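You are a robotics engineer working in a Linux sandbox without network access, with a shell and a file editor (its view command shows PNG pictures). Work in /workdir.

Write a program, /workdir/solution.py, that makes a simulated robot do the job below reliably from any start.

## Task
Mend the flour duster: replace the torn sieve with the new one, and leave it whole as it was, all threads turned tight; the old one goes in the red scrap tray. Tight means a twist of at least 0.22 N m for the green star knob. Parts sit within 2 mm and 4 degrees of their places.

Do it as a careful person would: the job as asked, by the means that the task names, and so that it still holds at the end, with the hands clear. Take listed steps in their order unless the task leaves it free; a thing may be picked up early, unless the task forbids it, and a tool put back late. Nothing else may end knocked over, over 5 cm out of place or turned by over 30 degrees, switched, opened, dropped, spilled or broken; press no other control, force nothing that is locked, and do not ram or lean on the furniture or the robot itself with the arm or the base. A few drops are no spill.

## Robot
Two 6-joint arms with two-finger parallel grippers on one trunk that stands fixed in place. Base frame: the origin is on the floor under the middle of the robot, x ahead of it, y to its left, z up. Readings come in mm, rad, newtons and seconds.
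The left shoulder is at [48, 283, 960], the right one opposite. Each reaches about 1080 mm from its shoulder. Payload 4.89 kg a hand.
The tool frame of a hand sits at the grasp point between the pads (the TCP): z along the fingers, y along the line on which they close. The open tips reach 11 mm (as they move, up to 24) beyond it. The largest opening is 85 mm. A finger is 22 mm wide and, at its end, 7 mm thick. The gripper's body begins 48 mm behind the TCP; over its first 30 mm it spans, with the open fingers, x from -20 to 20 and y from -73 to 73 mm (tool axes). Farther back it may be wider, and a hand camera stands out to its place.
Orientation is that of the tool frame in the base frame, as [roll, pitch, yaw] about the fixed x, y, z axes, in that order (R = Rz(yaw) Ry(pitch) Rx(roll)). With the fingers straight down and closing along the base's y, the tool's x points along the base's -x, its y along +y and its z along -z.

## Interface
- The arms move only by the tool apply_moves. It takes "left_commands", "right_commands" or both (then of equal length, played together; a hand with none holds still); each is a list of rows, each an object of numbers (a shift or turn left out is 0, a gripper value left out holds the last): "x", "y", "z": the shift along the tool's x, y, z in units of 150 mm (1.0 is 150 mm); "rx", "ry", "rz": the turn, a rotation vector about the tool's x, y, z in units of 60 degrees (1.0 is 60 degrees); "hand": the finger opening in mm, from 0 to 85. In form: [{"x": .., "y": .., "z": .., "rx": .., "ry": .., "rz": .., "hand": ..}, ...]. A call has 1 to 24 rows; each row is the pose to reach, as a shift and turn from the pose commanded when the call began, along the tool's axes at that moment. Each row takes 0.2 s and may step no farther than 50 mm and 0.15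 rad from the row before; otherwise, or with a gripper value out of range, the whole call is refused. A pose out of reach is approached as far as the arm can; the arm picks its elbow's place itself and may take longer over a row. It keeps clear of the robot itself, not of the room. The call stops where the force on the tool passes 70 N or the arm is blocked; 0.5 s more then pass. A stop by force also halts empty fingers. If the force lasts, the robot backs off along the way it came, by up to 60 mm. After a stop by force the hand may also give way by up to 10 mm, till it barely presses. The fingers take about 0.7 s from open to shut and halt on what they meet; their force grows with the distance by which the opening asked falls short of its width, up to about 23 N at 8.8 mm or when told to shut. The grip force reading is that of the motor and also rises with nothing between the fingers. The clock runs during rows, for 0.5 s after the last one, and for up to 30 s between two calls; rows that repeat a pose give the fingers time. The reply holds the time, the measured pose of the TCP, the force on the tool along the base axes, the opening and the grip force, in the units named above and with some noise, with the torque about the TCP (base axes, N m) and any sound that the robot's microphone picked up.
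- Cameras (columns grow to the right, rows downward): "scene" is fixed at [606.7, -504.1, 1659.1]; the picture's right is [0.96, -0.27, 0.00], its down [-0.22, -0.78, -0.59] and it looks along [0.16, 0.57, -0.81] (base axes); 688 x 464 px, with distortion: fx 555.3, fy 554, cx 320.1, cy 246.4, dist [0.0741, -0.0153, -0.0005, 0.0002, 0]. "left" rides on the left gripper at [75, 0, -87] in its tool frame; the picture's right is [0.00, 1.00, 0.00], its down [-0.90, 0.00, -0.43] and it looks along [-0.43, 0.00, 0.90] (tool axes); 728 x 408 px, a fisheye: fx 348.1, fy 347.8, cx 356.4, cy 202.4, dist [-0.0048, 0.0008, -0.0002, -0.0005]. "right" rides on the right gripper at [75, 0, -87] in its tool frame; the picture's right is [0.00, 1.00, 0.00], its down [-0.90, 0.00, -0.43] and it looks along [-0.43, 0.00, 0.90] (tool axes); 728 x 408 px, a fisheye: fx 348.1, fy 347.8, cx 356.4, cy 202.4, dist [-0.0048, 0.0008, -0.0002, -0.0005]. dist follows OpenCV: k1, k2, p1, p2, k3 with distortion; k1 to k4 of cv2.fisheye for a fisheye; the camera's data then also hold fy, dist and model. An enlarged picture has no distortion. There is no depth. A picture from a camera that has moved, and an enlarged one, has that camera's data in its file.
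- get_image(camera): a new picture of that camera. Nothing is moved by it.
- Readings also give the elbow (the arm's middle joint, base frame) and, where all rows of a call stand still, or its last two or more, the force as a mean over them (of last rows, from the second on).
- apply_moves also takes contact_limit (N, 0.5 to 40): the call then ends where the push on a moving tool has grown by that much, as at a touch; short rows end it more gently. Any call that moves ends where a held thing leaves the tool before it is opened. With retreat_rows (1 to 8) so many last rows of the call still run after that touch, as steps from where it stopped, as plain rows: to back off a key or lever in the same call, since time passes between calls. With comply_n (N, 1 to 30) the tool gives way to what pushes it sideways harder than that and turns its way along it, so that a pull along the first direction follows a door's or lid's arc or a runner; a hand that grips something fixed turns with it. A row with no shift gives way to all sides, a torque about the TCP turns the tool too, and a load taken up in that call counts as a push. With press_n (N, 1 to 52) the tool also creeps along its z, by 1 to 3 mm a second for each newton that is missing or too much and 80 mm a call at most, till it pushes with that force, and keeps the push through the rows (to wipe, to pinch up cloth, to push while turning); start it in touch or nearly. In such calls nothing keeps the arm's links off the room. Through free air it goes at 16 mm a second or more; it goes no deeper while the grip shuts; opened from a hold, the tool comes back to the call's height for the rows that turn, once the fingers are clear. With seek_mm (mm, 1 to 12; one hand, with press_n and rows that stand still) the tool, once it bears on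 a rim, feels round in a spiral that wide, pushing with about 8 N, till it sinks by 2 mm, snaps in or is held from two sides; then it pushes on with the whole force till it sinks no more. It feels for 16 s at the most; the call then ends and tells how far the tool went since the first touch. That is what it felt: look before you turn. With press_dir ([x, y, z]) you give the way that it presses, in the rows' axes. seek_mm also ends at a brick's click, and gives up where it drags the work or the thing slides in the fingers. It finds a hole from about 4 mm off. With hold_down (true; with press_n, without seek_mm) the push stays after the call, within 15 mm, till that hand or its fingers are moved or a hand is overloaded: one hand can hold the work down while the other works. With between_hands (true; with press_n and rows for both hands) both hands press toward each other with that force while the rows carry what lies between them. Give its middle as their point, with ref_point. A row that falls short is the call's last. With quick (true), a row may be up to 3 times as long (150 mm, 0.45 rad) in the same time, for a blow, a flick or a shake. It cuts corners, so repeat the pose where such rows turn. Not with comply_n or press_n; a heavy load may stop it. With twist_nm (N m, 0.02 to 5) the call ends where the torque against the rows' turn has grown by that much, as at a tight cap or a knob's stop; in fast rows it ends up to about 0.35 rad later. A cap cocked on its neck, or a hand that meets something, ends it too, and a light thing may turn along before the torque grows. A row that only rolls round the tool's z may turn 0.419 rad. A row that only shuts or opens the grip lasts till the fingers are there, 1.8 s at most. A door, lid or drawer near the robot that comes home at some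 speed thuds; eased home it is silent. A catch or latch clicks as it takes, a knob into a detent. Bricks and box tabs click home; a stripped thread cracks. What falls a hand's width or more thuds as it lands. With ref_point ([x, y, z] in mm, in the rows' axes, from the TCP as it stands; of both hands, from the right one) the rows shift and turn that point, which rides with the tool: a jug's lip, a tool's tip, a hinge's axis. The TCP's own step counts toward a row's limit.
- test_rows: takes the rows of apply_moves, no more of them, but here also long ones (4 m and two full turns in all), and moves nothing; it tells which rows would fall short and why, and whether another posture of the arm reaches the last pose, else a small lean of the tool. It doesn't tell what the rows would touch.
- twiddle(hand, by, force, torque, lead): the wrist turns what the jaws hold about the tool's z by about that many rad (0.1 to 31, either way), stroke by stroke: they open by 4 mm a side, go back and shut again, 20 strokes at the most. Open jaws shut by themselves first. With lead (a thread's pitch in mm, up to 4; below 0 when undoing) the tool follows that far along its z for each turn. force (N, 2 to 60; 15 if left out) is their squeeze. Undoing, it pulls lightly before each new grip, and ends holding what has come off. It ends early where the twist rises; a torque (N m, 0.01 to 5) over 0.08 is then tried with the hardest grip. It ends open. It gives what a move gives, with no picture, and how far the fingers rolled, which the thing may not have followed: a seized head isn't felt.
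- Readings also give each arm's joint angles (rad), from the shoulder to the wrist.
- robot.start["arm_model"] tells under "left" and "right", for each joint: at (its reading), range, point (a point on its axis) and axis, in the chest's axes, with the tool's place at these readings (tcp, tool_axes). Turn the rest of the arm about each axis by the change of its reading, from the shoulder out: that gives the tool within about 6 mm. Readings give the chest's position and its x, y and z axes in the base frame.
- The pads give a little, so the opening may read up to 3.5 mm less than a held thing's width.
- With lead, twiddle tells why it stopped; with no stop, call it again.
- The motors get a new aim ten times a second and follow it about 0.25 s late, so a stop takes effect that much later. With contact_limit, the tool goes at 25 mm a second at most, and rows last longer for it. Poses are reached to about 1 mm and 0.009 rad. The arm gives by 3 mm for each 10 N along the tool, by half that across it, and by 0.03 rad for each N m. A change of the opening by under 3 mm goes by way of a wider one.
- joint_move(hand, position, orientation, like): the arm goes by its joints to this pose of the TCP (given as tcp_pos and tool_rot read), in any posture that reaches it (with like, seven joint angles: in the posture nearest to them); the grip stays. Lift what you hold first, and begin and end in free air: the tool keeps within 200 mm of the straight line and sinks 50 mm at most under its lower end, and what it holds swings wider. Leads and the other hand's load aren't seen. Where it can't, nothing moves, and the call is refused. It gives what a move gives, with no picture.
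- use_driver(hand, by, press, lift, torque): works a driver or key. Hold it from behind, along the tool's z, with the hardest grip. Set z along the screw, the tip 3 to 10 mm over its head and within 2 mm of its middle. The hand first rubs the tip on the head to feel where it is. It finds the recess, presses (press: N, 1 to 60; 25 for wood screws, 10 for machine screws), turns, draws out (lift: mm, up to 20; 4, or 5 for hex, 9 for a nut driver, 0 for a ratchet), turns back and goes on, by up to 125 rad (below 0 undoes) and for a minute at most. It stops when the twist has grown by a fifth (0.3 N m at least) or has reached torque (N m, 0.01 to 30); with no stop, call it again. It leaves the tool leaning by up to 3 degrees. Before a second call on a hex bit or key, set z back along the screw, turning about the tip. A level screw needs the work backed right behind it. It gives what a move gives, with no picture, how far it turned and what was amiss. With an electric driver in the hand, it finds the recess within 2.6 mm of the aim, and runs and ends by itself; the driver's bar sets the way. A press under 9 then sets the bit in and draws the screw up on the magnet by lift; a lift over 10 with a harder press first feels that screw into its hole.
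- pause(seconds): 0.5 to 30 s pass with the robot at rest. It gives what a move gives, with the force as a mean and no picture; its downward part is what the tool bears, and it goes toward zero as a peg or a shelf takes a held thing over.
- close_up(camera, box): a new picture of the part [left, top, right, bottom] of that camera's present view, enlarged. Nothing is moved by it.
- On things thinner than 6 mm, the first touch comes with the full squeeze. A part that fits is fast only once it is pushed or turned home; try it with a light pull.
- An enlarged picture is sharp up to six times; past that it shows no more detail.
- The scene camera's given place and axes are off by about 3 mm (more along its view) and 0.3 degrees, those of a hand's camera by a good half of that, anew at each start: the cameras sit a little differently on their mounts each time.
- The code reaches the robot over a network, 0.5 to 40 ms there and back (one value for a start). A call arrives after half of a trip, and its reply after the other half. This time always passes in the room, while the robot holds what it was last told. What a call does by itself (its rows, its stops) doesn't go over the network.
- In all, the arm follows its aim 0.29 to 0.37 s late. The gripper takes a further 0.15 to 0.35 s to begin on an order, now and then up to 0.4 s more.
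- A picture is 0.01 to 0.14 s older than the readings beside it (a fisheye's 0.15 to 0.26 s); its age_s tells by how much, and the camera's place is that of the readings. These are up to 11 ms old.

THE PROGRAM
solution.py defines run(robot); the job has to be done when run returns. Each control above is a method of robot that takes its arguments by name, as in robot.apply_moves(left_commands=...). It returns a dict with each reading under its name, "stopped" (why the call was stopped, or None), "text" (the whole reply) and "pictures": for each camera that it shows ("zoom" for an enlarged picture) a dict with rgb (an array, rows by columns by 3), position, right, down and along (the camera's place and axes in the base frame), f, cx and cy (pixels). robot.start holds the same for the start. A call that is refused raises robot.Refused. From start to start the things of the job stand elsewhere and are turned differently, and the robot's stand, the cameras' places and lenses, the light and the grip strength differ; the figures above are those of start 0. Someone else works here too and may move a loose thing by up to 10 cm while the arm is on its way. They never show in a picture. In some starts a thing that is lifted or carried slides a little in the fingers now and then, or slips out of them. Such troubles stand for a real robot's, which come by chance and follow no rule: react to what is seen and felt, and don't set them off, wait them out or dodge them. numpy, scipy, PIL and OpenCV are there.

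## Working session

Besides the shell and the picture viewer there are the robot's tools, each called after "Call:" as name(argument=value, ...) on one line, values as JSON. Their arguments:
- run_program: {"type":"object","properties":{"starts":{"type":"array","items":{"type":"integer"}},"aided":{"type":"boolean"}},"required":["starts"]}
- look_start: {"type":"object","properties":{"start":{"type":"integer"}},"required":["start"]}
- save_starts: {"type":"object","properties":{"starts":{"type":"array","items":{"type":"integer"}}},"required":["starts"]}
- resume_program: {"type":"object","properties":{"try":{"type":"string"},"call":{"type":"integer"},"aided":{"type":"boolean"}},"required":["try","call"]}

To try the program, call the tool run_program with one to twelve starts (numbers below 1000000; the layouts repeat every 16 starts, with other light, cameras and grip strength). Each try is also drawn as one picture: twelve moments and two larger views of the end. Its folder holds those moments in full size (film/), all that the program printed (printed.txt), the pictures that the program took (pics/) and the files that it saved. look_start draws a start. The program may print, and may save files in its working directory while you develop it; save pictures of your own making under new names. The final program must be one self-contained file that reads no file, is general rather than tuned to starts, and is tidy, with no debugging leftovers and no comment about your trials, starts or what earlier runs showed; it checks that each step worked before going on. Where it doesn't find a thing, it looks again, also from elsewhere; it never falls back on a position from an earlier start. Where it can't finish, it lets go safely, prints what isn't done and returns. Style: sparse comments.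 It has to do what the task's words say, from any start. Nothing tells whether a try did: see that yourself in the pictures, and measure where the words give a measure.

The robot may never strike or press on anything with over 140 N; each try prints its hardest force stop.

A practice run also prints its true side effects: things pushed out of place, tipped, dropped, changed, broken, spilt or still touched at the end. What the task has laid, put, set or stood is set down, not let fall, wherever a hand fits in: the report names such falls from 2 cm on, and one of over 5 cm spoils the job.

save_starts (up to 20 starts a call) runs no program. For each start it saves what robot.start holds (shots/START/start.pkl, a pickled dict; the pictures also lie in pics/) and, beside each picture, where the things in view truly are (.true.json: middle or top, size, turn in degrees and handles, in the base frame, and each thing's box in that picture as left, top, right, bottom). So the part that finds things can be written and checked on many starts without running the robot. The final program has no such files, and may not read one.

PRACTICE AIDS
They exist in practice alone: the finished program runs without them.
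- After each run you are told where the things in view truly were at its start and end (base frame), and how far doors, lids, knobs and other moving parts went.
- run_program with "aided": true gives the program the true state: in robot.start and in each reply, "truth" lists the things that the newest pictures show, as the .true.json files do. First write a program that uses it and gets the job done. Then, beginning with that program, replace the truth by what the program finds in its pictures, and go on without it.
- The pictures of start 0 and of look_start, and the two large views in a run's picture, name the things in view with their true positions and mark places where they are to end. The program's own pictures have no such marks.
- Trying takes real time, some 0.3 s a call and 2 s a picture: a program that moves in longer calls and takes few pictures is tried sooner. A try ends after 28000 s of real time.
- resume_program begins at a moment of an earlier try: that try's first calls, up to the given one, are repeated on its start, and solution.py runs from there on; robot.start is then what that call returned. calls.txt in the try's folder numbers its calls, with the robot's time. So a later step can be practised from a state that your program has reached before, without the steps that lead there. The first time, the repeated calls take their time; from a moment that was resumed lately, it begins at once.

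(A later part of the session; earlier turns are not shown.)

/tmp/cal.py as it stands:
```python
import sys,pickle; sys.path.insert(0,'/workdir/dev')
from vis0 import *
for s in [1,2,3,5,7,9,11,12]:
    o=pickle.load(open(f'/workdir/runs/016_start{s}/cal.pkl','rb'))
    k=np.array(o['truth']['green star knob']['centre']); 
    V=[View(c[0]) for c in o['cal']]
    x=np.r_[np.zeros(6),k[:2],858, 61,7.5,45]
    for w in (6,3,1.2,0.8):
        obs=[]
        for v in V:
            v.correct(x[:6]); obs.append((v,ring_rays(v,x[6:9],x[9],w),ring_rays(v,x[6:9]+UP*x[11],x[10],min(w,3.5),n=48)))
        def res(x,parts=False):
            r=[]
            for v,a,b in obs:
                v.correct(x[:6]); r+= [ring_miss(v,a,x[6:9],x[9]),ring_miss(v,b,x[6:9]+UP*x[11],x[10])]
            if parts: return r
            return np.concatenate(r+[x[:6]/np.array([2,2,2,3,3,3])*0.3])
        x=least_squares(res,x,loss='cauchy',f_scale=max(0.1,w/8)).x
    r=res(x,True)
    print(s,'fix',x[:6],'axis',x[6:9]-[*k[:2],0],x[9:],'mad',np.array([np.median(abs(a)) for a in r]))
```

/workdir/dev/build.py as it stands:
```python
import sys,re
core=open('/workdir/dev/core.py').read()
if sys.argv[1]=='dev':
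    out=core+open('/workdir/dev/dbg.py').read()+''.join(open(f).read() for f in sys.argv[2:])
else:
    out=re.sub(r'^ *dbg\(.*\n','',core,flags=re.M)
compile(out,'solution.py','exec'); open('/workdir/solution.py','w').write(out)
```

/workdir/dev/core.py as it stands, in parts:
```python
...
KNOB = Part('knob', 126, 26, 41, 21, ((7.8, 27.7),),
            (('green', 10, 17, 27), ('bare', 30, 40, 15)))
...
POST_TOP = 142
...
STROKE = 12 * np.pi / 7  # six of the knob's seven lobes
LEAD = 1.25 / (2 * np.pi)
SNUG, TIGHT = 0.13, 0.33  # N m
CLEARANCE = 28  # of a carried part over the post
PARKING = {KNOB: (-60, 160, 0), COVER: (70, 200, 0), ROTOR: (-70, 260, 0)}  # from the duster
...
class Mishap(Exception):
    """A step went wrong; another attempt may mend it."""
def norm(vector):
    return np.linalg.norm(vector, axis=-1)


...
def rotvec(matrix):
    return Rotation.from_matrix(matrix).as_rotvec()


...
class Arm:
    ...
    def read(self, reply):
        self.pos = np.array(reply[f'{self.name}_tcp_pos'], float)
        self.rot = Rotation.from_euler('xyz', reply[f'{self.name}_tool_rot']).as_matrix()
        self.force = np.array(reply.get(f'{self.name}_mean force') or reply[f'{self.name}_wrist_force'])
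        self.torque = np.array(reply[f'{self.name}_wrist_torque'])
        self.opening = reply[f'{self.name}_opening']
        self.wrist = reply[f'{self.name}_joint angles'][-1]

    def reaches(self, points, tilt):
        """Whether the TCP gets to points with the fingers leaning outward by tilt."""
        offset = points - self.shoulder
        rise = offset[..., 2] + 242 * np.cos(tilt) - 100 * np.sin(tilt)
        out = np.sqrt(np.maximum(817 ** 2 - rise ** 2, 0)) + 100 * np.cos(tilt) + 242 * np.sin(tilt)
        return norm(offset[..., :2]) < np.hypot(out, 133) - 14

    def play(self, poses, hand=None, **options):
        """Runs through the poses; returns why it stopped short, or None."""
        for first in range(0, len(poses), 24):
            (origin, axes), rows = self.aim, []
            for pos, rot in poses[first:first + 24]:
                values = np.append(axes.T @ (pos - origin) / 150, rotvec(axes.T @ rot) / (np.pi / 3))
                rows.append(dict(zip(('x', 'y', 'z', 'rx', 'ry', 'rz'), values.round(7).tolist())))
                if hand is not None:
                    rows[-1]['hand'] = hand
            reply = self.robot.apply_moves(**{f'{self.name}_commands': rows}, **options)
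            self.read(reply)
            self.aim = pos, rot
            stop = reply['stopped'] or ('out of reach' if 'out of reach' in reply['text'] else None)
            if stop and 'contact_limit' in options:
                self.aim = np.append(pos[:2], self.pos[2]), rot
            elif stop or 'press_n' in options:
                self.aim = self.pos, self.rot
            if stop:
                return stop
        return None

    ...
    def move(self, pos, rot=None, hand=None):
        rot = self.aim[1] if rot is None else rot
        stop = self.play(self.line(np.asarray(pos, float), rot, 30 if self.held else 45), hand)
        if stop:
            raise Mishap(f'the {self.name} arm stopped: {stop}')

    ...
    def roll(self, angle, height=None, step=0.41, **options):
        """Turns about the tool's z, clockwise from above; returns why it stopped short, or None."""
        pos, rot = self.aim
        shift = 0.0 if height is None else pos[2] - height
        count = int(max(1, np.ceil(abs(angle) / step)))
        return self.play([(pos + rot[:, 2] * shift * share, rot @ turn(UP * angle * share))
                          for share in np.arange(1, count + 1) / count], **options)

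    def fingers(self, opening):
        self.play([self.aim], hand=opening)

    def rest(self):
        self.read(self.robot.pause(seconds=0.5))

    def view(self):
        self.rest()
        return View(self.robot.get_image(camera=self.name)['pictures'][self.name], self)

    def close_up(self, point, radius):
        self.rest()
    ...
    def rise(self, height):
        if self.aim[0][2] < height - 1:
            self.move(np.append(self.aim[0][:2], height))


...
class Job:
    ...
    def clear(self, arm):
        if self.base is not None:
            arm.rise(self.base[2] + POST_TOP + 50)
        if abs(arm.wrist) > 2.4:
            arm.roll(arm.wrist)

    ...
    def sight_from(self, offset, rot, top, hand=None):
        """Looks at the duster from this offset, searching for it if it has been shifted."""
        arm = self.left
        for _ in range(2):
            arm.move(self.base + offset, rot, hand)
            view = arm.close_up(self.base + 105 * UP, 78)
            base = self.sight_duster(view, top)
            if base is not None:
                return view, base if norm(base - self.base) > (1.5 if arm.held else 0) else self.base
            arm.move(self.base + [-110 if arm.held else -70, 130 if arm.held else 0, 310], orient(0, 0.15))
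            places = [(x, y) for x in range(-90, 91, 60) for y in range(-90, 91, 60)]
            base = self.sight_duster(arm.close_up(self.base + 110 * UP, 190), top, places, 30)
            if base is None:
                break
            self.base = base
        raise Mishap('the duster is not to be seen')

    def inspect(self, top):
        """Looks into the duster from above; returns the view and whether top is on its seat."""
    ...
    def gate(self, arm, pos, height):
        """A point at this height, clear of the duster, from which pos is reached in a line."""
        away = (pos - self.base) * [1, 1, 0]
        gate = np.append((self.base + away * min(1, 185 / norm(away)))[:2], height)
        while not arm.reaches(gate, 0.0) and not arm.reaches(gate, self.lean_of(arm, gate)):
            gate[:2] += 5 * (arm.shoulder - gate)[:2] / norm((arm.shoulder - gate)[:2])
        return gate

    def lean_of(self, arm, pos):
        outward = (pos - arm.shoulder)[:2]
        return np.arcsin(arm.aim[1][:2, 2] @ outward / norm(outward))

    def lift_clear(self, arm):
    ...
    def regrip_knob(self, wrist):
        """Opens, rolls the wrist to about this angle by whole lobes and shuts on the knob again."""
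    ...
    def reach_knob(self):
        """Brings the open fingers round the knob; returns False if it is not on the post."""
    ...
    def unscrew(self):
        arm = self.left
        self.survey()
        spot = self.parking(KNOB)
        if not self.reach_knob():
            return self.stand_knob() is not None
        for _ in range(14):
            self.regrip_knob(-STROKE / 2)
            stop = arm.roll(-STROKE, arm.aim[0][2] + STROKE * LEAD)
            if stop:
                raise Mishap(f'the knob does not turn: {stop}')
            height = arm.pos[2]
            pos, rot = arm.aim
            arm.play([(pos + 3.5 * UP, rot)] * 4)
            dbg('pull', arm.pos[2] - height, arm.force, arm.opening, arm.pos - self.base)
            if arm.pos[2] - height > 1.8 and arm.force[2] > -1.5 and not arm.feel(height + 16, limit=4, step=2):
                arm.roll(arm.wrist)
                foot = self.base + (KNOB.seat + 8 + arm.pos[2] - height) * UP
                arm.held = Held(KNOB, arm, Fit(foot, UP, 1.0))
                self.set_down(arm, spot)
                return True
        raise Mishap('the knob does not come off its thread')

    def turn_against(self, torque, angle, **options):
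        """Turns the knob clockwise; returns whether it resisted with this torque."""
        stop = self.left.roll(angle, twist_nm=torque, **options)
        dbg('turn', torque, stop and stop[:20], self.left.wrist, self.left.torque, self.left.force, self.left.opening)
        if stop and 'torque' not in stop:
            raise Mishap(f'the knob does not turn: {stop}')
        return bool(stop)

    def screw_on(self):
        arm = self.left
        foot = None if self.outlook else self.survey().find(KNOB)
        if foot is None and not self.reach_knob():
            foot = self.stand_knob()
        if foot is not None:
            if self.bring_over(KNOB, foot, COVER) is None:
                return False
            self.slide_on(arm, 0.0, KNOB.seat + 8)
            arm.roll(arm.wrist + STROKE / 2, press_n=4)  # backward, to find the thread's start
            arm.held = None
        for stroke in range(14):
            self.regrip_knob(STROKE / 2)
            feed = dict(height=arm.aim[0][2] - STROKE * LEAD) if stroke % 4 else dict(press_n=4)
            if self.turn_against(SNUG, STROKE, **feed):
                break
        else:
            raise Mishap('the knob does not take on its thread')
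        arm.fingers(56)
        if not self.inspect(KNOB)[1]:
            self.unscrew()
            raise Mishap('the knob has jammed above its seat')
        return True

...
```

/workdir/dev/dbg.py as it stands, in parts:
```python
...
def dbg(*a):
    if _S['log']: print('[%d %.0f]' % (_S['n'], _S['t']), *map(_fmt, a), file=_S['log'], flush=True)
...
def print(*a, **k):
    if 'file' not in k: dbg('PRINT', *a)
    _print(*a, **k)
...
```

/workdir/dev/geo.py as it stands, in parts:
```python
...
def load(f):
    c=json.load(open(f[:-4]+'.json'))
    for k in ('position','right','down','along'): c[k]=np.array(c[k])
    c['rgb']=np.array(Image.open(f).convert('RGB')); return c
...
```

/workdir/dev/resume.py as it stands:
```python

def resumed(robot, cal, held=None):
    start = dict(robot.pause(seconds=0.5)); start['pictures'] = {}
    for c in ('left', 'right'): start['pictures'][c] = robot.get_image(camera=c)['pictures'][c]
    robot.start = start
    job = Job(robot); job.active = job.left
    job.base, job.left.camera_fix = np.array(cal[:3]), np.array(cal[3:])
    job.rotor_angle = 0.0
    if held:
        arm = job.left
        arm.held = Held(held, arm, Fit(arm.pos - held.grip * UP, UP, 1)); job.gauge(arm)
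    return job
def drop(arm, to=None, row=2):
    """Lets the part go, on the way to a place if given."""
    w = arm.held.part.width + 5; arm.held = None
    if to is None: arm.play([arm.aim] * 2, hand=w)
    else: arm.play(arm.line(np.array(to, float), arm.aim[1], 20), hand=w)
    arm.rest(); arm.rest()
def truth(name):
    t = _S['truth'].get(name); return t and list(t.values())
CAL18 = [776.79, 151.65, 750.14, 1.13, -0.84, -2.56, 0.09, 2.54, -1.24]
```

View /tmp/k.png

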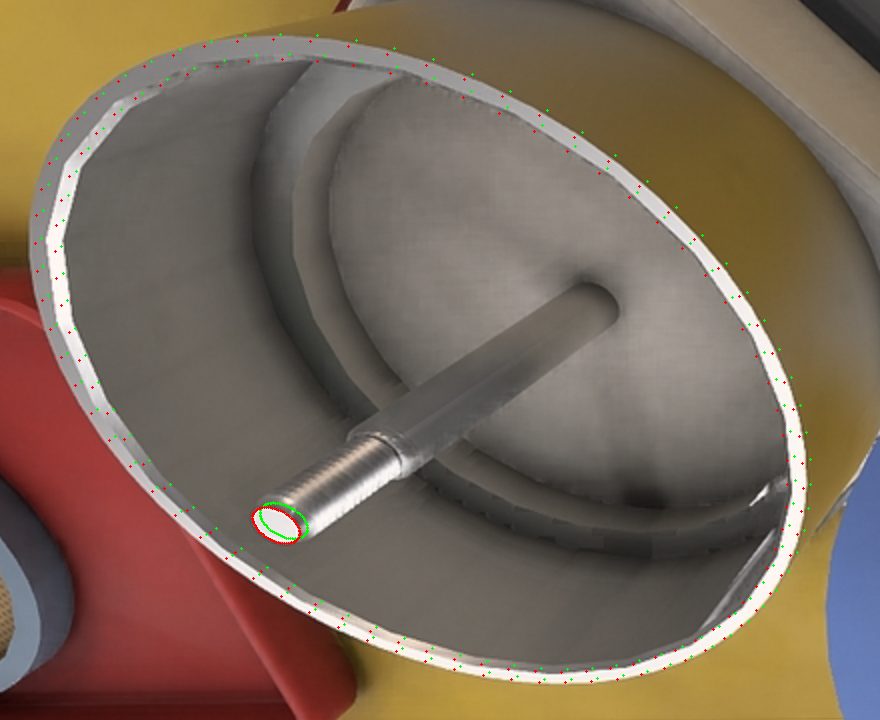

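```bash
cd /workdir && python - <<'E'
import pickle,numpy as np,glob,re
r=pickle.load(open('runs/024_start35/rec.pkl','rb'))
for n,name,k,rep in r['rec']:
    if 170<=n<=176: print(n,name,rep.get('t'),rep.get('left_tcp_pos'),rep.get('left_tool_rot'),rep.get('left_joint angles'),[ (p.get('age_s'),p['position']) for p in rep['pictures'].values()])
E
grep -h "sight \(None\|new\|rotor\|cover\)" runs/024_start35/log.txt; grep -h "calibrated" runs/024_start35/log.txt; grep -H "sight None" runs/024*/log.txt runs/020*/log.txt | cut -c1-120
```

```text
170 apply_moves 281.0 [795.9, -61.4, 951.5] [3.138, 0.1, 2.442] [0.421, 0.983, 0.0, 0.621, 1.7, 1.548, -0.279] []
171 apply_moves 284.2 [838.9, 268.0, 952.4] [3.131, 0.101, 3.14] [0.028, 0.717, 0.0, 1.105, 1.923, 1.585, 0.024] []
172 pause 285.2 [838.9, 268.0, 952.3] [3.138, 0.1, 3.14] [0.024, 0.717, 0.0, 1.105, 1.92, 1.578, 0.023] []
173 close_up None None None None [(0.18, array([ 754.9,  268.1, 1031.9]))]
174 apply_moves 287.2 [839.9, 116.8, 951.8] [3.138, 0.098, 3.14] [0.216, 0.841, 0.0, 0.883, 1.82, 1.595, 0.215] []
175 pause 288.2 [839.8, 117.0, 951.6] [3.14, 0.098, 3.14] [0.216, 0.841, 0.0, 0.885, 1.82, 1.593, 0.215] []
176 close_up None None None None [(0.168, array([ 756. ,  117.1, 1031.8]))]
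[88 158] sight cover [-0.3   0.04  0.  ] 0.944
[110 189] sight rotor [-0.14  0.02  0.  ] 0.907
[173 285] sight None [ 0.78 -1.45  0.  ] 0.551
[198 316] sight new sieve [-0.47  1.34  0.  ] 0.861
[217 336] sight new sieve [ 0.2  -0.34  0.  ] 0.852
[232 355] sight rotor [-0.02 -0.08  0.  ] 0.861
[263 392] sight rotor [ 0.13 -0.53  0.  ] 0.831
[280 411] sight cover [-0.1  -0.53  0.  ] 0.889
[298 432] sight cover [0.06 0.23 0.  ] 0.949
[22 31] calibrated [842.25 118.56 750.23   1.73  -0.13  -1.53  -1.56  -1.01   2.11] 0.089
runs/024_start32/log.txt:[189 293] sight None [-0.36 -0.06  0.  ] 0.861
runs/024_start33/log.txt:[195 316] sight None [ 0.04 -0.22  0.  ] 0.924
runs/024_start34/log.txt:[192 305] sight None [-0.66  0.19  0.  ] 0.874
runs/024_start35/log.txt:[173 285] sight None [ 0.78 -1.45  0.  ] 0.551
runs/024_start36/log.txt:[188 300] sight None [-0.32  0.1   0.  ] 0.889
runs/024_start37/log.txt:[206 309] sight None [-0.07  0.05  0.  ] 0.883
runs/024_start38/log.txt:[181 278] sight None [-0.73  0.12  0.  ] 0.869
runs/024_start39/log.txt:[190 308] sight None [-0.13  0.2   0.  ] 0.843
runs/024_start40/log.txt:[194 290] sight None [-0.23  0.63  0.  ] 0.806
runs/024_start41/log.txt:[205 319] sight None [-0.36  0.5   0.  ] 0.850
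runs/024_start42/log.txt:[181 293] sight None [-0.23 -0.76  0.  ] 0.903
runs/024_start43/log.txt:[199 301] sight None [-0.66  0.16  0.  ] 0.820
runs/020_start18/log.txt:[182 291] sight None [-0.76 -0.12  0.  ] 0.937
runs/020_start20/log.txt:[185 308] sight None [0.03 0.28 0.  ] 0.879
runs/020_start21/log.txt:[178 279] sight None [-0.28  0.49  0.  ] 0.908
runs/020_start21/log.txt:[253 388] sight None [-0.4  0.2  0. ] 0.914
runs/020_start22/log.txt:[170 274] sight None [-0.68 -0.05  0.  ] 0.885
runs/020_start23/log.txt:[179 286] sight None [-0.2   0.68  0.  ] 0.908
runs/020_start24/log.txt:[182 293] sight None [-0.04  0.23  0.  ] 0.884
runs/020_start25/log.txt:[191 306] sight None [-0.14  0.47  0.  ] 0.914
runs/020_start26/log.txt:[173 297] sight None [-0.07 -0.02  0.  ] 0.874
runs/020_start27/log.txt:[187 293] sight None [0.34 0.15 0.  ] 0.890
runs/020_start29/log.txt:[174 294] sight None [ 0.   -0.21  0.  ] 0.913
runs/020_start30/log.txt:[191 292] sight None [-0.32  0.12  0.  ] 0.892
runs/020_start31/log.txt:[181 301] sight None [0.02 0.05 0.  ] 0.891
```

```bash
cd /workdir && for s in 32 33 34 35 36 37 38 39 40 41 42 43; do echo "== $s"; grep -A14 "DONE screw" runs/024_start$s/log.txt | grep "turn\|tight \|truth green" | cut -c1-150; done; python - <<'E'
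import pickle,numpy as np,glob
from scipy.spatial.transform import Rotation as R
D=[]
for f in glob.glob('runs/024*/rec.pkl'):
    r=pickle.load(open(f,'rb'))['rec']
    for a,b in zip(r,r[1:]):
        if b[1]=='pause' and a[1]=='apply_moves':
            s='left' if 'left_commands' in a[2] else 'right'
            D.append((np.linalg.norm(np.subtract(a[3][s+'_tcp_pos'],b[3][s+'_tcp_pos'])),(R.from_euler('xyz',a[3][s+'_tool_rot']).inv()*R.from_euler('xyz',b[3][s+'_tool_rot'])).magnitude()))
D=np.array(D); print(len(D),np.percentile(D,[25,50,75,90,99],axis=0))
E
```

```text
== 32
[366 529]       truth green star knob [780.0, 129.0, 889.0] -2.000 0 [876.0, 903.0]
[366 529] turn 0.330 stopped in row 4 (le 0.093 [ 0.01  0.01 -0.27] [0.5 1.  0.5] 41.400
[367 531]       truth green star knob [780.0, 129.0, 889.0] -10.000 0 [876.0, 903.0]
[367 531] tight -0.044 [-0.31  0.11  0.5 ] 41.400
== 33
[377 568]       truth green star knob [821.0, 105.0, 889.0] 2.000 0 [876.0, 903.0]
[377 568] turn 0.330 stopped in row 6 (le 0.047 [ 0.12  0.02 -0.37] [-0.3 -2.7  0.8] 41.900
[378 569]       truth green star knob [821.0, 105.0, 889.0] -3.000 0 [876.0, 903.0]
[378 569] tight -0.087 [0.11 0.01 0.52] 41.900
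[379 570]       truth green star knob [821.0, 105.0, 889.0] -4.000 0 [876.0, 903.0]
== 34
[365 547] turn 0.330 stopped in row 3 (le 0.154 [-0.29 -0.07 -0.4 ] [ 0.7 -1.4 -0.1] 42.100
[366 548] tight 0.024 [-0.01  0.07  0.44] 41.500
== 35
[359 537]       truth green star knob [843.0, 118.0, 889.0] 77.000 0 [876.0, 903.0]
[359 537] turn 0.330 stopped in row 5 (le 0.087 [-0.55  0.19 -0.05] [ 1.3  2.2 -1. ] 42.200
[360 538]       truth green star knob [843.0, 118.0, 889.0] 70.000 0 [876.0, 903.0]
[360 538] tight -0.052 [ 0.67 -0.29  0.24] 42.200
[361 540]       truth green star knob [843.0, 118.0, 889.0] 69.000 0 [876.0, 903.0]
== 36
[378 558]       truth green star knob [744.0, 119.0, 889.0] 56.000 0 [876.0, 903.0]
[378 558] turn 0.330 stopped in row 4 (le 0.148 [ 0.34 -0.07 -0.37] [-0.1 -1.2  0.2] 42.000
[379 559]       truth green star knob [744.0, 119.0, 889.0] 49.000 0 [876.0, 903.0]
[379 559] tight 0.014 [-0.31  0.    0.58] 42.000
== 37
[392 560]       truth green star knob [845.0, 247.0, 889.0] -66.000 0 [876.0, 903.0]
[392 560] turn 0.330 stopped in row 6 (le 0.761 [ 0.21  0.5  -0.15] [-0.6  1.1  0. ] 41.700
[393 561]       truth green star knob [845.0, 247.0, 889.0] -73.000 0 [876.0, 903.0]
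[393 561] tight 0.625 [0.08 0.05 0.48] 41.700
== 38
[352 510]       truth green star knob [791.0, 262.0, 889.0] 58.000 0 [876.0, 903.0]
[352 510] turn 0.330 stopped in row 4 (le 0.833 [-0.21 -0.33 -0.22] [ 0.5 -1.1 -0.4] 42.000
[353 512]       truth green star knob [791.0, 262.0, 889.0] 50.000 0 [876.0, 903.0]
[353 512] tight 0.691 [0.42 0.3  0.39] 42.000
== 39
[361 551]       truth green star knob [731.0, 154.0, 889.0] 35.000 0 [876.0, 903.0]
[361 551] turn 0.330 stopped in row 3 (le 0.119 [ 0.46 -0.14 -0.3 ] [ 1.  -2.   0.9] 42.000
[362 553]       truth green star knob [731.0, 154.0, 889.0] 27.000 0 [876.0, 903.0]
[362 553] tight -0.016 [-0.31  0.16  0.41] 42.000
== 40
[392 554]       truth green star knob [737.0, 217.0, 889.0] 63.000 0 [876.0, 903.0]
[393 555]       truth green star knob [737.0, 217.0, 889.0] 58.000 0 [876.0, 903.0]
[393 555] turn 0.330 stopped in row 4 (le 0.005 [-0.5   0.07 -0.02] [-2.1  0.2  1.3] 42.100
[394 557]       truth green star knob [737.0, 218.0, 889.0] 50.000 0 [876.0, 903.0]
[394 557] tight -0.134 [-0.35  0.24  0.35] 42.100
== 41
[385 570]       truth green star knob [831.0, 305.0, 889.0] -7.000 0 [876.0, 903.0]
[385 570] turn 0.330 stopped in row 6 (le 0.689 [ 0.32  0.23 -0.2 ] [ 0.5  0.3 -0.7] 41.700
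[386 572]       truth green star knob [831.0, 305.0, 889.0] -15.000 0 [876.0, 903.0]
[386 572] tight 0.552 [ 0.01 -0.12  0.44] 41.700
== 42
[384 566]       truth green star knob [834.0, 99.0, 889.0] 47.000 0 [876.0, 903.0]
[384 566] turn 0.330 stopped in row 5 (le 0.077 [-0.09  0.06 -0.3 ] [1.  0.5 0.8] 41.600
[385 568]       truth green star knob [834.0, 99.0, 889.0] 39.000 0 [876.0, 903.0]
[385 568] tight -0.063 [ 0.35 -0.17  0.5 ] 41.600
== 43
[399 571]       truth green star knob [772.0, 274.0, 889.0] 45.000 0 [876.0, 903.0]
[399 571] turn 0.330 stopped in row 4 (le 0.801 [ 0.11  0.09 -0.21] [-0.8  1.4  0.7] 41.100
[400 573]       truth green star knob [772.0, 274.0, 889.0] 37.000 0 [876.0, 903.0]
[400 573] tight 0.661 [-0.02 -0.24  0.41] 41.100
604 [[0.1        0.        ]
 [0.2236068  0.001     ]
 [0.33166248 0.002     ]
 [0.45825757 0.0027863 ]
 [0.92179127 0.00375886]]
```

```bash
cd /workdir && python - <<'E'
s=open('dev/core.py').read()
def rep(a,b,c=1):
    global s
    assert s.count(a)==c,(a,s.count(a)); s=s.replace(a,b)
rep("""    def rest(self):
        self.read(self.robot.pause(seconds=0.5))
""","""    def rest(self):
        \"\"\"Waits till the arm has stopped creeping, since pictures lag behind the readings.\"\"\"
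        for _ in range(3):
            pos, rot = self.pos, self.rot
            self.read(self.robot.pause(seconds=0.5))
            if norm(self.pos - pos) < 0.6 and norm(rotvec(rot.T @ self.rot)) < 0.0035:
                break
""")
rep("""        if self.base is not None:
            arm.rise(self.base[2] + POST_TOP + 50)
        if abs(arm.wrist)""","""        if self.base is not None and arm.aim[0][2] < self.base[2] + POST_TOP + 49:
            arm.move(arm.within_reach(np.append(arm.aim[0][:2], self.base[2] + POST_TOP + 50)))
        if abs(arm.wrist)""")
rep("""        gate = np.append((self.base + away * min(1, 185 / norm(away)))[:2], height)
        while not arm.reaches(gate, 0.0) and not arm.reaches(gate, self.lean_of(arm, gate)):
            gate[:2] += 5 * (arm.shoulder - gate)[:2] / norm((arm.shoulder - gate)[:2])
        return gate

    def lean_of(self, arm, pos):
        outward = (pos - arm.shoulder)[:2]
        return np.arcsin(arm.aim[1][:2, 2] @ outward / norm(outward))
""","""        return arm.within_reach(np.append((self.base + away * min(1, 185 / norm(away)))[:2], height))
""")
rep("""    def play(self, poses, hand=None, **options):""","""    def within_reach(self, point):
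        \"\"\"The point, drawn toward the shoulder as far as need be.\"\"\"
        outward = (point - self.shoulder) * [1, 1, 0]
        outward /= norm(outward)
        lean = np.arcsin(self.aim[1][:, 2] @ outward)
        while not self.reaches(point, 0.0) and not self.reaches(point, lean):
            point = point - 5 * outward
        return point

    def play(self, poses, hand=None, **options):""")
rep("(1.5 if arm.held else 0)","(2 if arm.held else 0)")
open('dev/core.py','w').write(s)
E
cat > dev/e5.py <<'E'
def experiment(robot):
    job = resumed(robot, CAL); arm = job.left; name = 'green star knob'
    job.reach_knob(); job.regrip_knob(0)
    def step(a):
        arm.roll(a, step=0.04); T = []
        for _ in range(3): arm.read(robot.pause(seconds=0.5)); T.append(arm.torque[2])
        print('%.3f' % arm.wrist, np.array(T), truth(name)[1])
    for i in range(14): step(0.012)
    for i in range(22): step(-0.012)
    arm.fingers(56); job.clear(arm)
E
echo "CAL=[842.25,118.56,750.23,1.73,-0.13,-1.53,-1.56,-1.01,2.11]" > /tmp/cal.py; python dev/build.py dev dev/resume.py /tmp/cal.py dev/e5.py; tail -12 runs/024_start35/calls.txt | cut -c1-100
```

```text
358 534.8 s apply_moves
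359 536.9 s apply_moves
360 538.3 s apply_moves
361 539.5 s apply_moves
362 540.3 s apply_moves
363 541.7 s apply_moves
364 542.7 s pause
365 542.7 s close_up
366 544.8 s apply_moves
367 545.8 s pause
368 545.8 s get_image
369 549.1 s apply_moves
```

Call:
resume_program(try="024_start35", call=365, aided=true)

```text
start 35: the program ran to its end; ended at 692 s after 156 calls; force stops 0; side effects: none; picture: runs/025_start35/film.png
truly, at the start (base frame, mm): flour duster middle [839.0, 115.0, 821.0], turned -47.0 degrees; new sieve middle [769.0, -178.0, 759.0], turned -77.0 degrees; duster cover middle [843.0, 118.0, 863.0], turned -47.0 degrees; green star knob middle [843.0, 118.0, 889.0], turned -47.0 degrees; red scrap tray top [925.0, -125.0, 753.0], turned -90.0 degrees
truly, at the end (base frame, mm): flour duster middle [839.0, 114.0, 821.0], turned -47.0 degrees; duster cover middle [843.0, 117.0, 863.0], turned -46.0 degrees; green star knob middle [843.0, 118.0, 889.0], turned 82.0 degrees; torn sieve middle [928.0, -147.0, 763.0], turned -64.0 degrees; red scrap tray top [925.0, -125.0, 753.0], turned -90.0 degrees; yellow parts board middle [845.0, 95.0, 745.0], turned -90.0 degrees; red scrap tray middle [925.0, -125.0, 762.0], turned -90.0 degrees; flour duster leaflet middle [1142.0, 2.0, 873.0], turned -87.0 degrees
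0.194 [-0.15 -0.16 -0.04] 70.0
0.180 [-0.02  0.06  0.05] 70.0
0.168 [-0.06  0.06 -0.06] 70.0
0.154 [-0.24 -0.26 -0.08] 70.0
0.148 [-0.17 -0.18  0.08] 70.0
0.131 [ 0.15 -0.17 -0.34] 70.0
0.122 [ 0.11 -0.11 -0.24] 70.0
0.112 [ 0.14 -0.3   0.1 ] 70.0
0.103 [-0.08 -0.1   0.14] 70.0
0.089 [ 0.05 -0.04  0.24] 70.0
0.079 [-0.01  0.26  0.27] 70.0
0.068 [0.27 0.32 0.06] 70.0
0.054 [0.29 0.34 0.18] 69.0
0.049 [0.29 0.31 0.37] 69.0
0.047 [-0.07  0.14  0.28] 69.0
0.065 [-0.27  0.09  0.29] 69.0
0.075 [ 0.14 -0.12 -0.07] 70.0
0.084 [-0.11 -0.16 -0.08] 70.0
0.099 [-0.08  0.02 -0.18] 70.0
0.106 [ 0.06 -0.03 -0.25] 71.0
0.122 [-0.29  0.12 -0.31] 71.0
0.129 [-0.32 -0.02  0.09] 72.0
0.145 [ 0.02 -0.29  0.1 ] 72.0
0.154 [-0.07 -0.31  0.08] 73.0
0.169 [-0.23 -0.17  0.01] 74.0
0.176 [-0.15 -0.25  0.03] 74.0
0.190 [-0.02 -0.16 -0.22] 75.0
0.206 [-0.26 -0.27 -0.17] 76.0
0.216 [-0.24 -0.12 -0.02] 76.0
0.232 [-0.24 -0.24 -0.25] 77.0
0.239 [0.04 0.1  0.11] 78.0
0.255 [-0.16  0.01  0.06] 79.0
0.264 [ 0.03  0.07 -0.09] 79.0
0.278 [-0.09  0.09 -0.12] 80.0
0.284 [ 0.03 -0.21  0.02] 81.0
0.302 [ 0.1  -0.18  0.06] 82.0
```

```bash
cd /workdir && cat > dev/e5.py <<'E'
def experiment(robot):
    job = resumed(robot, CAL); arm = job.left; name = 'green star knob'
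    job.reach_knob(); job.regrip_knob(0)
    def step(a):
        arm.roll(a, step=0.04); T = []
        for _ in range(6): r = robot.pause(seconds=0.5); arm.read(r); T.append(arm.torque[2])
        print('%.3f' % arm.wrist, np.array(T), '%.2f' % np.mean(T), truth(name)[1], truth('flour duster')[1], arm.opening)
        return r
    arm.roll(-0.75, step=0.04); arm.roll(0.1)
    for i in range(22): r = step(0.06)
    print(r['text'])
    arm.fingers(56); job.clear(arm)
E
python dev/build.py dev dev/resume.py /tmp/cal.py dev/e5.py
```

```text
(no output)
```

Call:
resume_program(try="024_start35", call=365, aided=true)

```text
start 35: the program ran to its end; ended at 714 s after 168 calls; force stops 0; side effects: none; picture: runs/026_start35/film.png
truly, at the start (base frame, mm): flour duster middle [839.0, 115.0, 821.0], turned -47.0 degrees; new sieve middle [769.0, -178.0, 759.0], turned -77.0 degrees; duster cover middle [843.0, 118.0, 863.0], turned -47.0 degrees; green star knob middle [843.0, 118.0, 889.0], turned -47.0 degrees; red scrap tray top [925.0, -125.0, 753.0], turned -90.0 degrees
truly, at the end (base frame, mm): flour duster middle [839.0, 114.0, 821.0], turned -47.0 degrees; duster cover middle [843.0, 117.0, 863.0], turned -46.0 degrees; green star knob middle [843.0, 118.0, 889.0], turned 54.0 degrees; torn sieve middle [928.0, -147.0, 763.0], turned -64.0 degrees; red scrap tray top [925.0, -125.0, 753.0], turned -90.0 degrees; yellow parts board middle [845.0, 95.0, 745.0], turned -90.0 degrees; red scrap tray middle [925.0, -125.0, 762.0], turned -90.0 degrees; flour duster leaflet middle [1142.0, 2.0, 873.0], turned -87.0 degrees
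0.798 [ 0.06  0.01  0.02  0.   -0.01  0.01] 0.01 103.0 -47.0 42.0
0.738 [ 0.04  0.05  0.01 -0.02  0.01  0.01] 0.02 100.0 -47.0 42.0
0.675 [0.06 0.04 0.06 0.02 0.02 0.03] 0.04 96.0 -47.0 42.0
0.623 [0.02 0.07 0.03 0.02 0.03 0.04] 0.04 93.0 -47.0 42.0
0.559 [ 0.06  0.05  0.04  0.05 -0.01  0.02] 0.03 90.0 -47.0 42.0
0.496 [0.09 0.07 0.04 0.03 0.04 0.05] 0.05 86.0 -47.0 42.0
0.438 [-0.01 -0.03 -0.03 -0.08 -0.06 -0.07] -0.05 83.0 -47.0 42.0
0.372 [ 0.18 -0.04  0.04 -0.1  -0.01 -0.17] -0.02 80.0 -47.0 42.0
0.316 [ 0.01 -0.12 -0.12 -0.1  -0.09 -0.04] -0.08 78.0 -47.0 41.6
0.253 [ 0.03 -0.19 -0.06 -0.23 -0.04 -0.21] -0.12 76.0 -47.0 41.6
0.194 [-0.15  0.07 -0.25  0.06 -0.28  0.02] -0.09 74.0 -47.0 41.4
0.136 [ 0.01  0.12 -0.19  0.09 -0.24  0.1 ] -0.02 72.0 -47.0 41.4
0.079 [ 0.02 -0.1   0.25  0.17 -0.09 -0.15] 0.02 70.0 -47.0 41.4
0.024 [ 0.23 -0.07  0.21  0.33 -0.01  0.19] 0.15 68.0 -47.0 41.4
-0.037 [ 0.22  0.17  0.27 -0.06  0.37  0.06] 0.17 65.0 -47.0 41.4
-0.096 [ 0.36  0.04  0.39  0.37 -0.02  0.22] 0.23 62.0 -47.0 41.2
-0.157 [ 0.36 -0.01  0.19 -0.01  0.19  0.5 ] 0.20 60.0 -47.0 41.4
-0.215 [0.29 0.12 0.25 0.47 0.21 0.12] 0.24 57.0 -47.0 41.4
-0.276 [0.35 0.11 0.09 0.33 0.35 0.4 ] 0.27 55.0 -47.0 41.4
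-0.342 [0.24 0.46 0.09 0.05 0.34 0.08] 0.21 55.0 -47.0 42.0
-0.405 [0.64 0.01 0.06 0.32 0.1  0.17] 0.22 54.0 -47.0 42.0
-0.466 [ 0.56  0.18 -0.06  0.18 -0.26  0.16] 0.13 54.0 -47.0 42.0
t: 711.5
left_tcp_pos: [842.1, 118.3, 905.2]
left_tool_rot: [3.14, 0.007, 2.47]
left_wrist_force: [2.8, 2.3, 0.3]
left_mean force: [-0.37, 0.8, -0.32]
left_wrist_torque: [-0.43, 0.19, 0.16]
left_opening: 42.0
left_finger_force: 37.8
left_joint angles: [0.208, 0.927, 0.0, 0.82, 1.754, 1.569, -0.466]
left_elbow: [390.3, 344.0, 1216.5]
right_tcp_pos: [430.6, -417.9, 1129.5]
right_tool_rot: [-3.138, 0.0, 3.136]
right_wrist_force: [0.8, -0.5, -0.7]
right_mean force: [0.22, 0.1, -0.01]
right_wrist_torque: [-0.02, 0.0, 0.05]
right_opening: 40.3
right_finger_force: 0.1
right_joint angles: [-0.361, -0.351, 0.0, 1.89, 1.539, 1.574, -0.356]
right_elbow: [-77.4, -361.5, 1359.4]
chest position: [-0.0, 0.0, 960.0]
chest axes: [[1.0, 0.0, 0.0], [0.0, 1.0, 0.0], [0.0, 0.0, 1.0]]
```

```bash
cd /workdir && cat > dev/e5.py <<'E'
def experiment(robot):
    job = resumed(robot, CAL); arm = job.left; name = 'green star knob'
    job.reach_knob(); job.regrip_knob(0)
    arm.roll(-0.75, step=0.04); arm.rest(); print('loose', truth(name)[1])
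    for tq in (0.1, 0.16, 0.22, 0.3, 0.4, 0.5, 0.7):
        r = robot.twiddle(hand='left', by=1.0, force=25, torque=tq, lead=1.25); arm.read(r); arm.aim = arm.pos, arm.rot
        arm.view()
        print(tq, truth(name)[1], truth('flour duster')[1], [l for l in r['text'].split('\n') if not l.startswith(('t:', 'left_', 'right_', 'chest'))])
    arm.fingers(56); job.clear(arm)
E
python dev/build.py dev dev/resume.py /tmp/cal.py dev/e5.py
```

```text
(no output)
```

Call:
resume_program(try="024_start35", call=365, aided=true)

```text
start 35: the program ran to its end; ended at 660 s after 35 calls; force stops 0; side effects: none; picture: runs/027_start35/film.png
truly, at the start (base frame, mm): flour duster middle [839.0, 115.0, 821.0], turned -47.0 degrees; new sieve middle [769.0, -178.0, 759.0], turned -77.0 degrees; duster cover middle [843.0, 118.0, 863.0], turned -47.0 degrees; green star knob middle [843.0, 118.0, 889.0], turned -47.0 degrees; red scrap tray top [925.0, -125.0, 753.0], turned -90.0 degrees
truly, at the end (base frame, mm): flour duster middle [839.0, 114.0, 821.0], turned -47.0 degrees; duster cover middle [843.0, 118.0, 863.0], turned -46.0 degrees; green star knob middle [843.0, 118.0, 889.0], turned 53.0 degrees; torn sieve middle [928.0, -147.0, 763.0], turned -64.0 degrees; red scrap tray top [925.0, -125.0, 753.0], turned -90.0 degrees; yellow parts board middle [845.0, 95.0, 745.0], turned -90.0 degrees; red scrap tray middle [925.0, -125.0, 762.0], turned -90.0 degrees; flour duster leaflet middle [1142.0, 2.0, 873.0], turned -87.0 degrees
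loose 112.0
0.1 88.0 -47.0 ['fingers rolled: 0.314', 'strokes: 2', 'stopped: the twist at the wrist rose to the torque asked for']
0.16 82.0 -47.0 ['fingers rolled: 0.0', 'strokes: 2', 'stopped: the twist at the wrist rose to the torque asked for']
0.22 78.0 -47.0 ['fingers rolled: 0.0', 'strokes: 2', 'stopped: the twist at the wrist rose to the torque asked for']
0.3 70.0 -47.0 ['fingers rolled: 0.0', 'strokes: 2', 'stopped: the twist at the wrist rose to the torque asked for']
0.4 68.0 -47.0 ['fingers rolled: 0.0', 'strokes: 2', 'stopped: the twist at the wrist rose to the torque asked for']
0.5 62.0 -47.0 ['fingers rolled: 0.0', 'strokes: 2', 'stopped: the twist at the wrist rose to the torque asked for']
0.7 53.0 -47.0 ['fingers rolled: 0.349', 'strokes: 2', 'stopped: the twist at the wrist rose to the torque asked for']
```

```bash
cd /workdir && python - <<'E'
import pickle
r=pickle.load(open('runs/027_start35/rec.pkl','rb'))['rec']
for n,name,k,rep in r:
    if name=='twiddle': print(n,k['torque'],rep['t'],rep['stopped'],rep['left_tcp_pos'],rep['left_tool_rot'],rep['left_opening'],rep['left_joint angles'][-1],[a for a in rep if not a.startswith(('left','right','chest'))])
    elif name=='apply_moves': print(n,name,rep['t'],rep['left_tcp_pos'],rep['left_opening'],rep['left_joint angles'][-1])
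E
```

```text
4 apply_moves 544.6 [842.6, 118.4, 949.8] 70.5 0.204
7 apply_moves 546.5 [842.0, 117.6, 931.9] 70.5 0.206
8 apply_moves 548.3 [842.6, 117.5, 906.0] 70.5 0.206
9 apply_moves 549.1 [842.7, 117.6, 906.0] 70.5 0.206
10 apply_moves 551.2 [842.8, 118.1, 906.4] 41.9 0.204
11 apply_moves 555.6 [842.8, 118.0, 906.4] 41.9 0.956
13 0.1 569.9 the twist at the wrist rose to the torque asked for [842.8, 118.1, 906.5] [-3.142, 0.002, -2.796] 61.9 0.553 ['stopped', 'text', 't', 'fingers rolled', 'strokes', 'truth', 'pictures']
16 0.16 583.6 the twist at the wrist rose to the torque asked for [842.8, 118.1, 906.9] [3.142, 0.002, -2.873] 61.9 0.476 ['stopped', 'text', 't', 'fingers rolled', 'strokes', 'truth', 'pictures']
19 0.22 598.2 the twist at the wrist rose to the torque asked for [842.7, 117.9, 907.4] [3.141, 0.0, -2.932] 61.9 0.417 ['stopped', 'text', 't', 'fingers rolled', 'strokes', 'truth', 'pictures']
22 0.3 612.7 the twist at the wrist rose to the torque asked for [842.7, 118.0, 907.2] [3.139, 0.0, -3.04] 61.9 0.309 ['stopped', 'text', 't', 'fingers rolled', 'strokes', 'truth', 'pictures']
25 0.4 626.6 the twist at the wrist rose to the torque asked for [842.7, 118.0, 906.7] [3.14, 0.0, -3.053] 61.9 0.297 ['stopped', 'text', 't', 'fingers rolled', 'strokes', 'truth', 'pictures']
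28 0.5 640.9 the twist at the wrist rose to the torque asked for [842.6, 118.0, 906.2] [3.14, 0.0, -3.096] 61.9 0.253 ['stopped', 'text', 't', 'fingers rolled', 'strokes', 'truth', 'pictures']
31 0.7 656.5 the twist at the wrist rose to the torque asked for [842.7, 117.9, 905.9] [3.142, -0.002, 2.745] 61.9 -0.188 ['stopped', 'text', 't', 'fingers rolled', 'strokes', 'truth', 'pictures']
34 apply_moves 658.8 [842.7, 117.9, 906.0] 55.9 -0.188
35 apply_moves 659.6 [842.6, 119.1, 941.5] 55.9 -0.19
```

```bash
cd /workdir && python - <<'E'
s=open('dev/core.py').read()
def rep(a,b,c=1):
    global s
    assert s.count(a)==c,(a,s.count(a)); s=s.replace(a,b)
rep("""LEAD = 1.25 / (2 * np.pi)
SNUG, TIGHT = 0.13, 0.33  # N m
""","""PITCH = 1.25
FEED = PITCH * STROKE / (2 * np.pi)
SNUG, TIGHT = 0.13, 0.45  # N m
""")
rep("arm.aim[0][2] + STROKE * LEAD","arm.aim[0][2] + FEED")
rep("arm.aim[0][2] - STROKE * LEAD","arm.aim[0][2] - FEED")
rep("""    def fingers(self, opening):
""","""    def draw_tight(self, torque):
        \"\"\"Turns what is gripped clockwise and lets go; returns whether the twist was reached.\"\"\"
        reply = self.robot.twiddle(hand=self.name, by=1.5, force=25, torque=torque, lead=PITCH)
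        self.read(reply)
        self.aim = self.pos, self.rot
        dbg('tight', reply['stopped'], self.wrist, self.opening)
        return 'rose to the torque' in (reply['stopped'] or '')

    def fingers(self, opening):
""")
rep("""    def turn_against(self, torque, angle, **options):
        \"\"\"Turns the knob clockwise; returns whether it resisted with this torque.\"\"\"
        stop = self.left.roll(angle, twist_nm=torque, **options)
        dbg('turn', torque, stop and stop[:20], self.left.wrist, self.left.torque, self.left.force, self.left.opening)
        if stop and 'torque' not in stop:
            raise Mishap(f'the knob does not turn: {stop}')
        return bool(stop)

""","")
rep("""            if self.turn_against(SNUG, STROKE, **feed):
                break
""","""            stop = arm.roll(STROKE, twist_nm=SNUG, **feed)
            dbg('turn', stop and stop[:20], arm.wrist, arm.torque, arm.force, arm.opening)
            if stop and 'torque' not in stop:
                raise Mishap(f'the knob does not turn: {stop}')
            if stop:
                break
""")
rep("""        arm = self.left
        if not self.reach_knob():
            raise Mishap('the knob is not on the post')
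        self.regrip_knob(0.5)
        if not self.turn_against(TIGHT, 0.96, step=0.04):
            raise Mishap('the knob does not draw tight')
        arm.roll(0.16, step=0.04)  # the arm springs back at the stop
        dbg('tight', arm.wrist, arm.torque, arm.opening)
        arm.fingers(56)
        return self.inspect(KNOB)[1]
""","""        if not self.reach_knob():
            raise Mishap('the knob is not on the post')
        self.regrip_knob(0.5)
        if not self.left.draw_tight(TIGHT):
            raise Mishap('the knob does not draw tight')
        return self.inspect(KNOB)[1]
""")
open('dev/core.py','w').write(s)
E
grep -n "LEAD\|turn_against" dev/core.py; grep -n "DONE\|over\|hover\|grasp\|slide\|start" runs/024_start35/log.txt | cut -c1-100 | tail -32
```

```text
159:[242 367] PRINT Trouble: the fingers met something above the cover
161:[248 375] find cover [908.33 352.23 750.23] 1.000
162:[252 380] hover cover [911.47 355.85 750.23] [3.14 3.62 0.  ] 0.942
163:[256 385] grasp cover 33.000 [ 0.13 -0.26  0.11]
165:[259 388]       truth duster cover [912.0, 356.0, 793.0] -46.000 0 [780.0, 806.0]
166:[260 390]       truth duster cover [895.0, 295.0, 933.0] -46.000 0 [920.0, 946.0]
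167:[261 391]       truth duster cover [843.0, 267.0, 933.0] -46.000 0 [919.0, 946.0]
168:[262 392]       truth duster cover [843.0, 267.0, 932.0] -46.000 0 [919.0, 946.0]
170:[264 394]       truth duster cover [844.0, 118.0, 932.0] -46.000 0 [919.0, 945.0]
171:[265 395]       truth duster cover [844.0, 118.0, 931.0] -46.000 0 [918.0, 945.0]
172:[266 395] gauge cover [-0.22  0.12 -0.  ] 0.892
173:[267 396]       truth duster cover [844.0, 118.0, 932.0] -46.000 0 [918.0, 945.0]
174:[268 396]       truth duster cover [843.0, 117.0, 933.0] -46.000 0 [920.0, 946.0]
175:[269 398]       truth duster cover [843.0, 117.0, 909.0] -46.000 0 [895.0, 922.0]
176:[270 399]       truth duster cover [843.0, 117.0, 908.0] -46.000 0 [894.0, 921.0]
177:[271 400]       truth duster cover [843.0, 117.0, 908.0] -46.000 0 [895.0, 921.0]
178:[272 400]       truth duster cover [842.0, 118.0, 907.0] -46.000 0 [894.0, 921.0]
179:[273 401]       truth duster cover [843.0, 118.0, 908.0] -46.000 0 [894.0, 921.0]
180:[273 401] start [ -0.03   0.01 144.9 ]
181:[274 406]       truth duster cover [843.0, 118.0, 863.0] -46.000 0 [850.0, 876.0]
182:[274 406] slide cover 0 True [  0.34   0.17 100.1 ] [-0.3 -0.2  1.1]
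183:[280 411] sight cover [-0.1  -0.53  0.  ] 0.889
184:[280 411] inspect cover [ 0.01 -0.04  0.  ] 0.875
185:[280 411] DONE put the cover back
188:[287 420] hover knob [782.18 277.77 750.23] [1.95 2.07 0.  ] 1.000
190:[291 425] grasp knob 42.000 [ 0.02  0.12 -0.13]
195:[298 432] sight cover [0.06 0.23 0.  ] 0.949
207:[310 442] start [ -0.6    0.86 144.8 ]
209:[311 444] slide knob 0 True [  0.15   0.86 133.4 ] [0.5 0.1 1. ]
232:[351 527] DONE screw the knob on
243:[365 543] DONE tighten the knob
247:[368 546] DONE check that the torn sieve lies in the tray
```

```bash
cd /workdir && python dev/build.py dev
```

```text
(no output)
```

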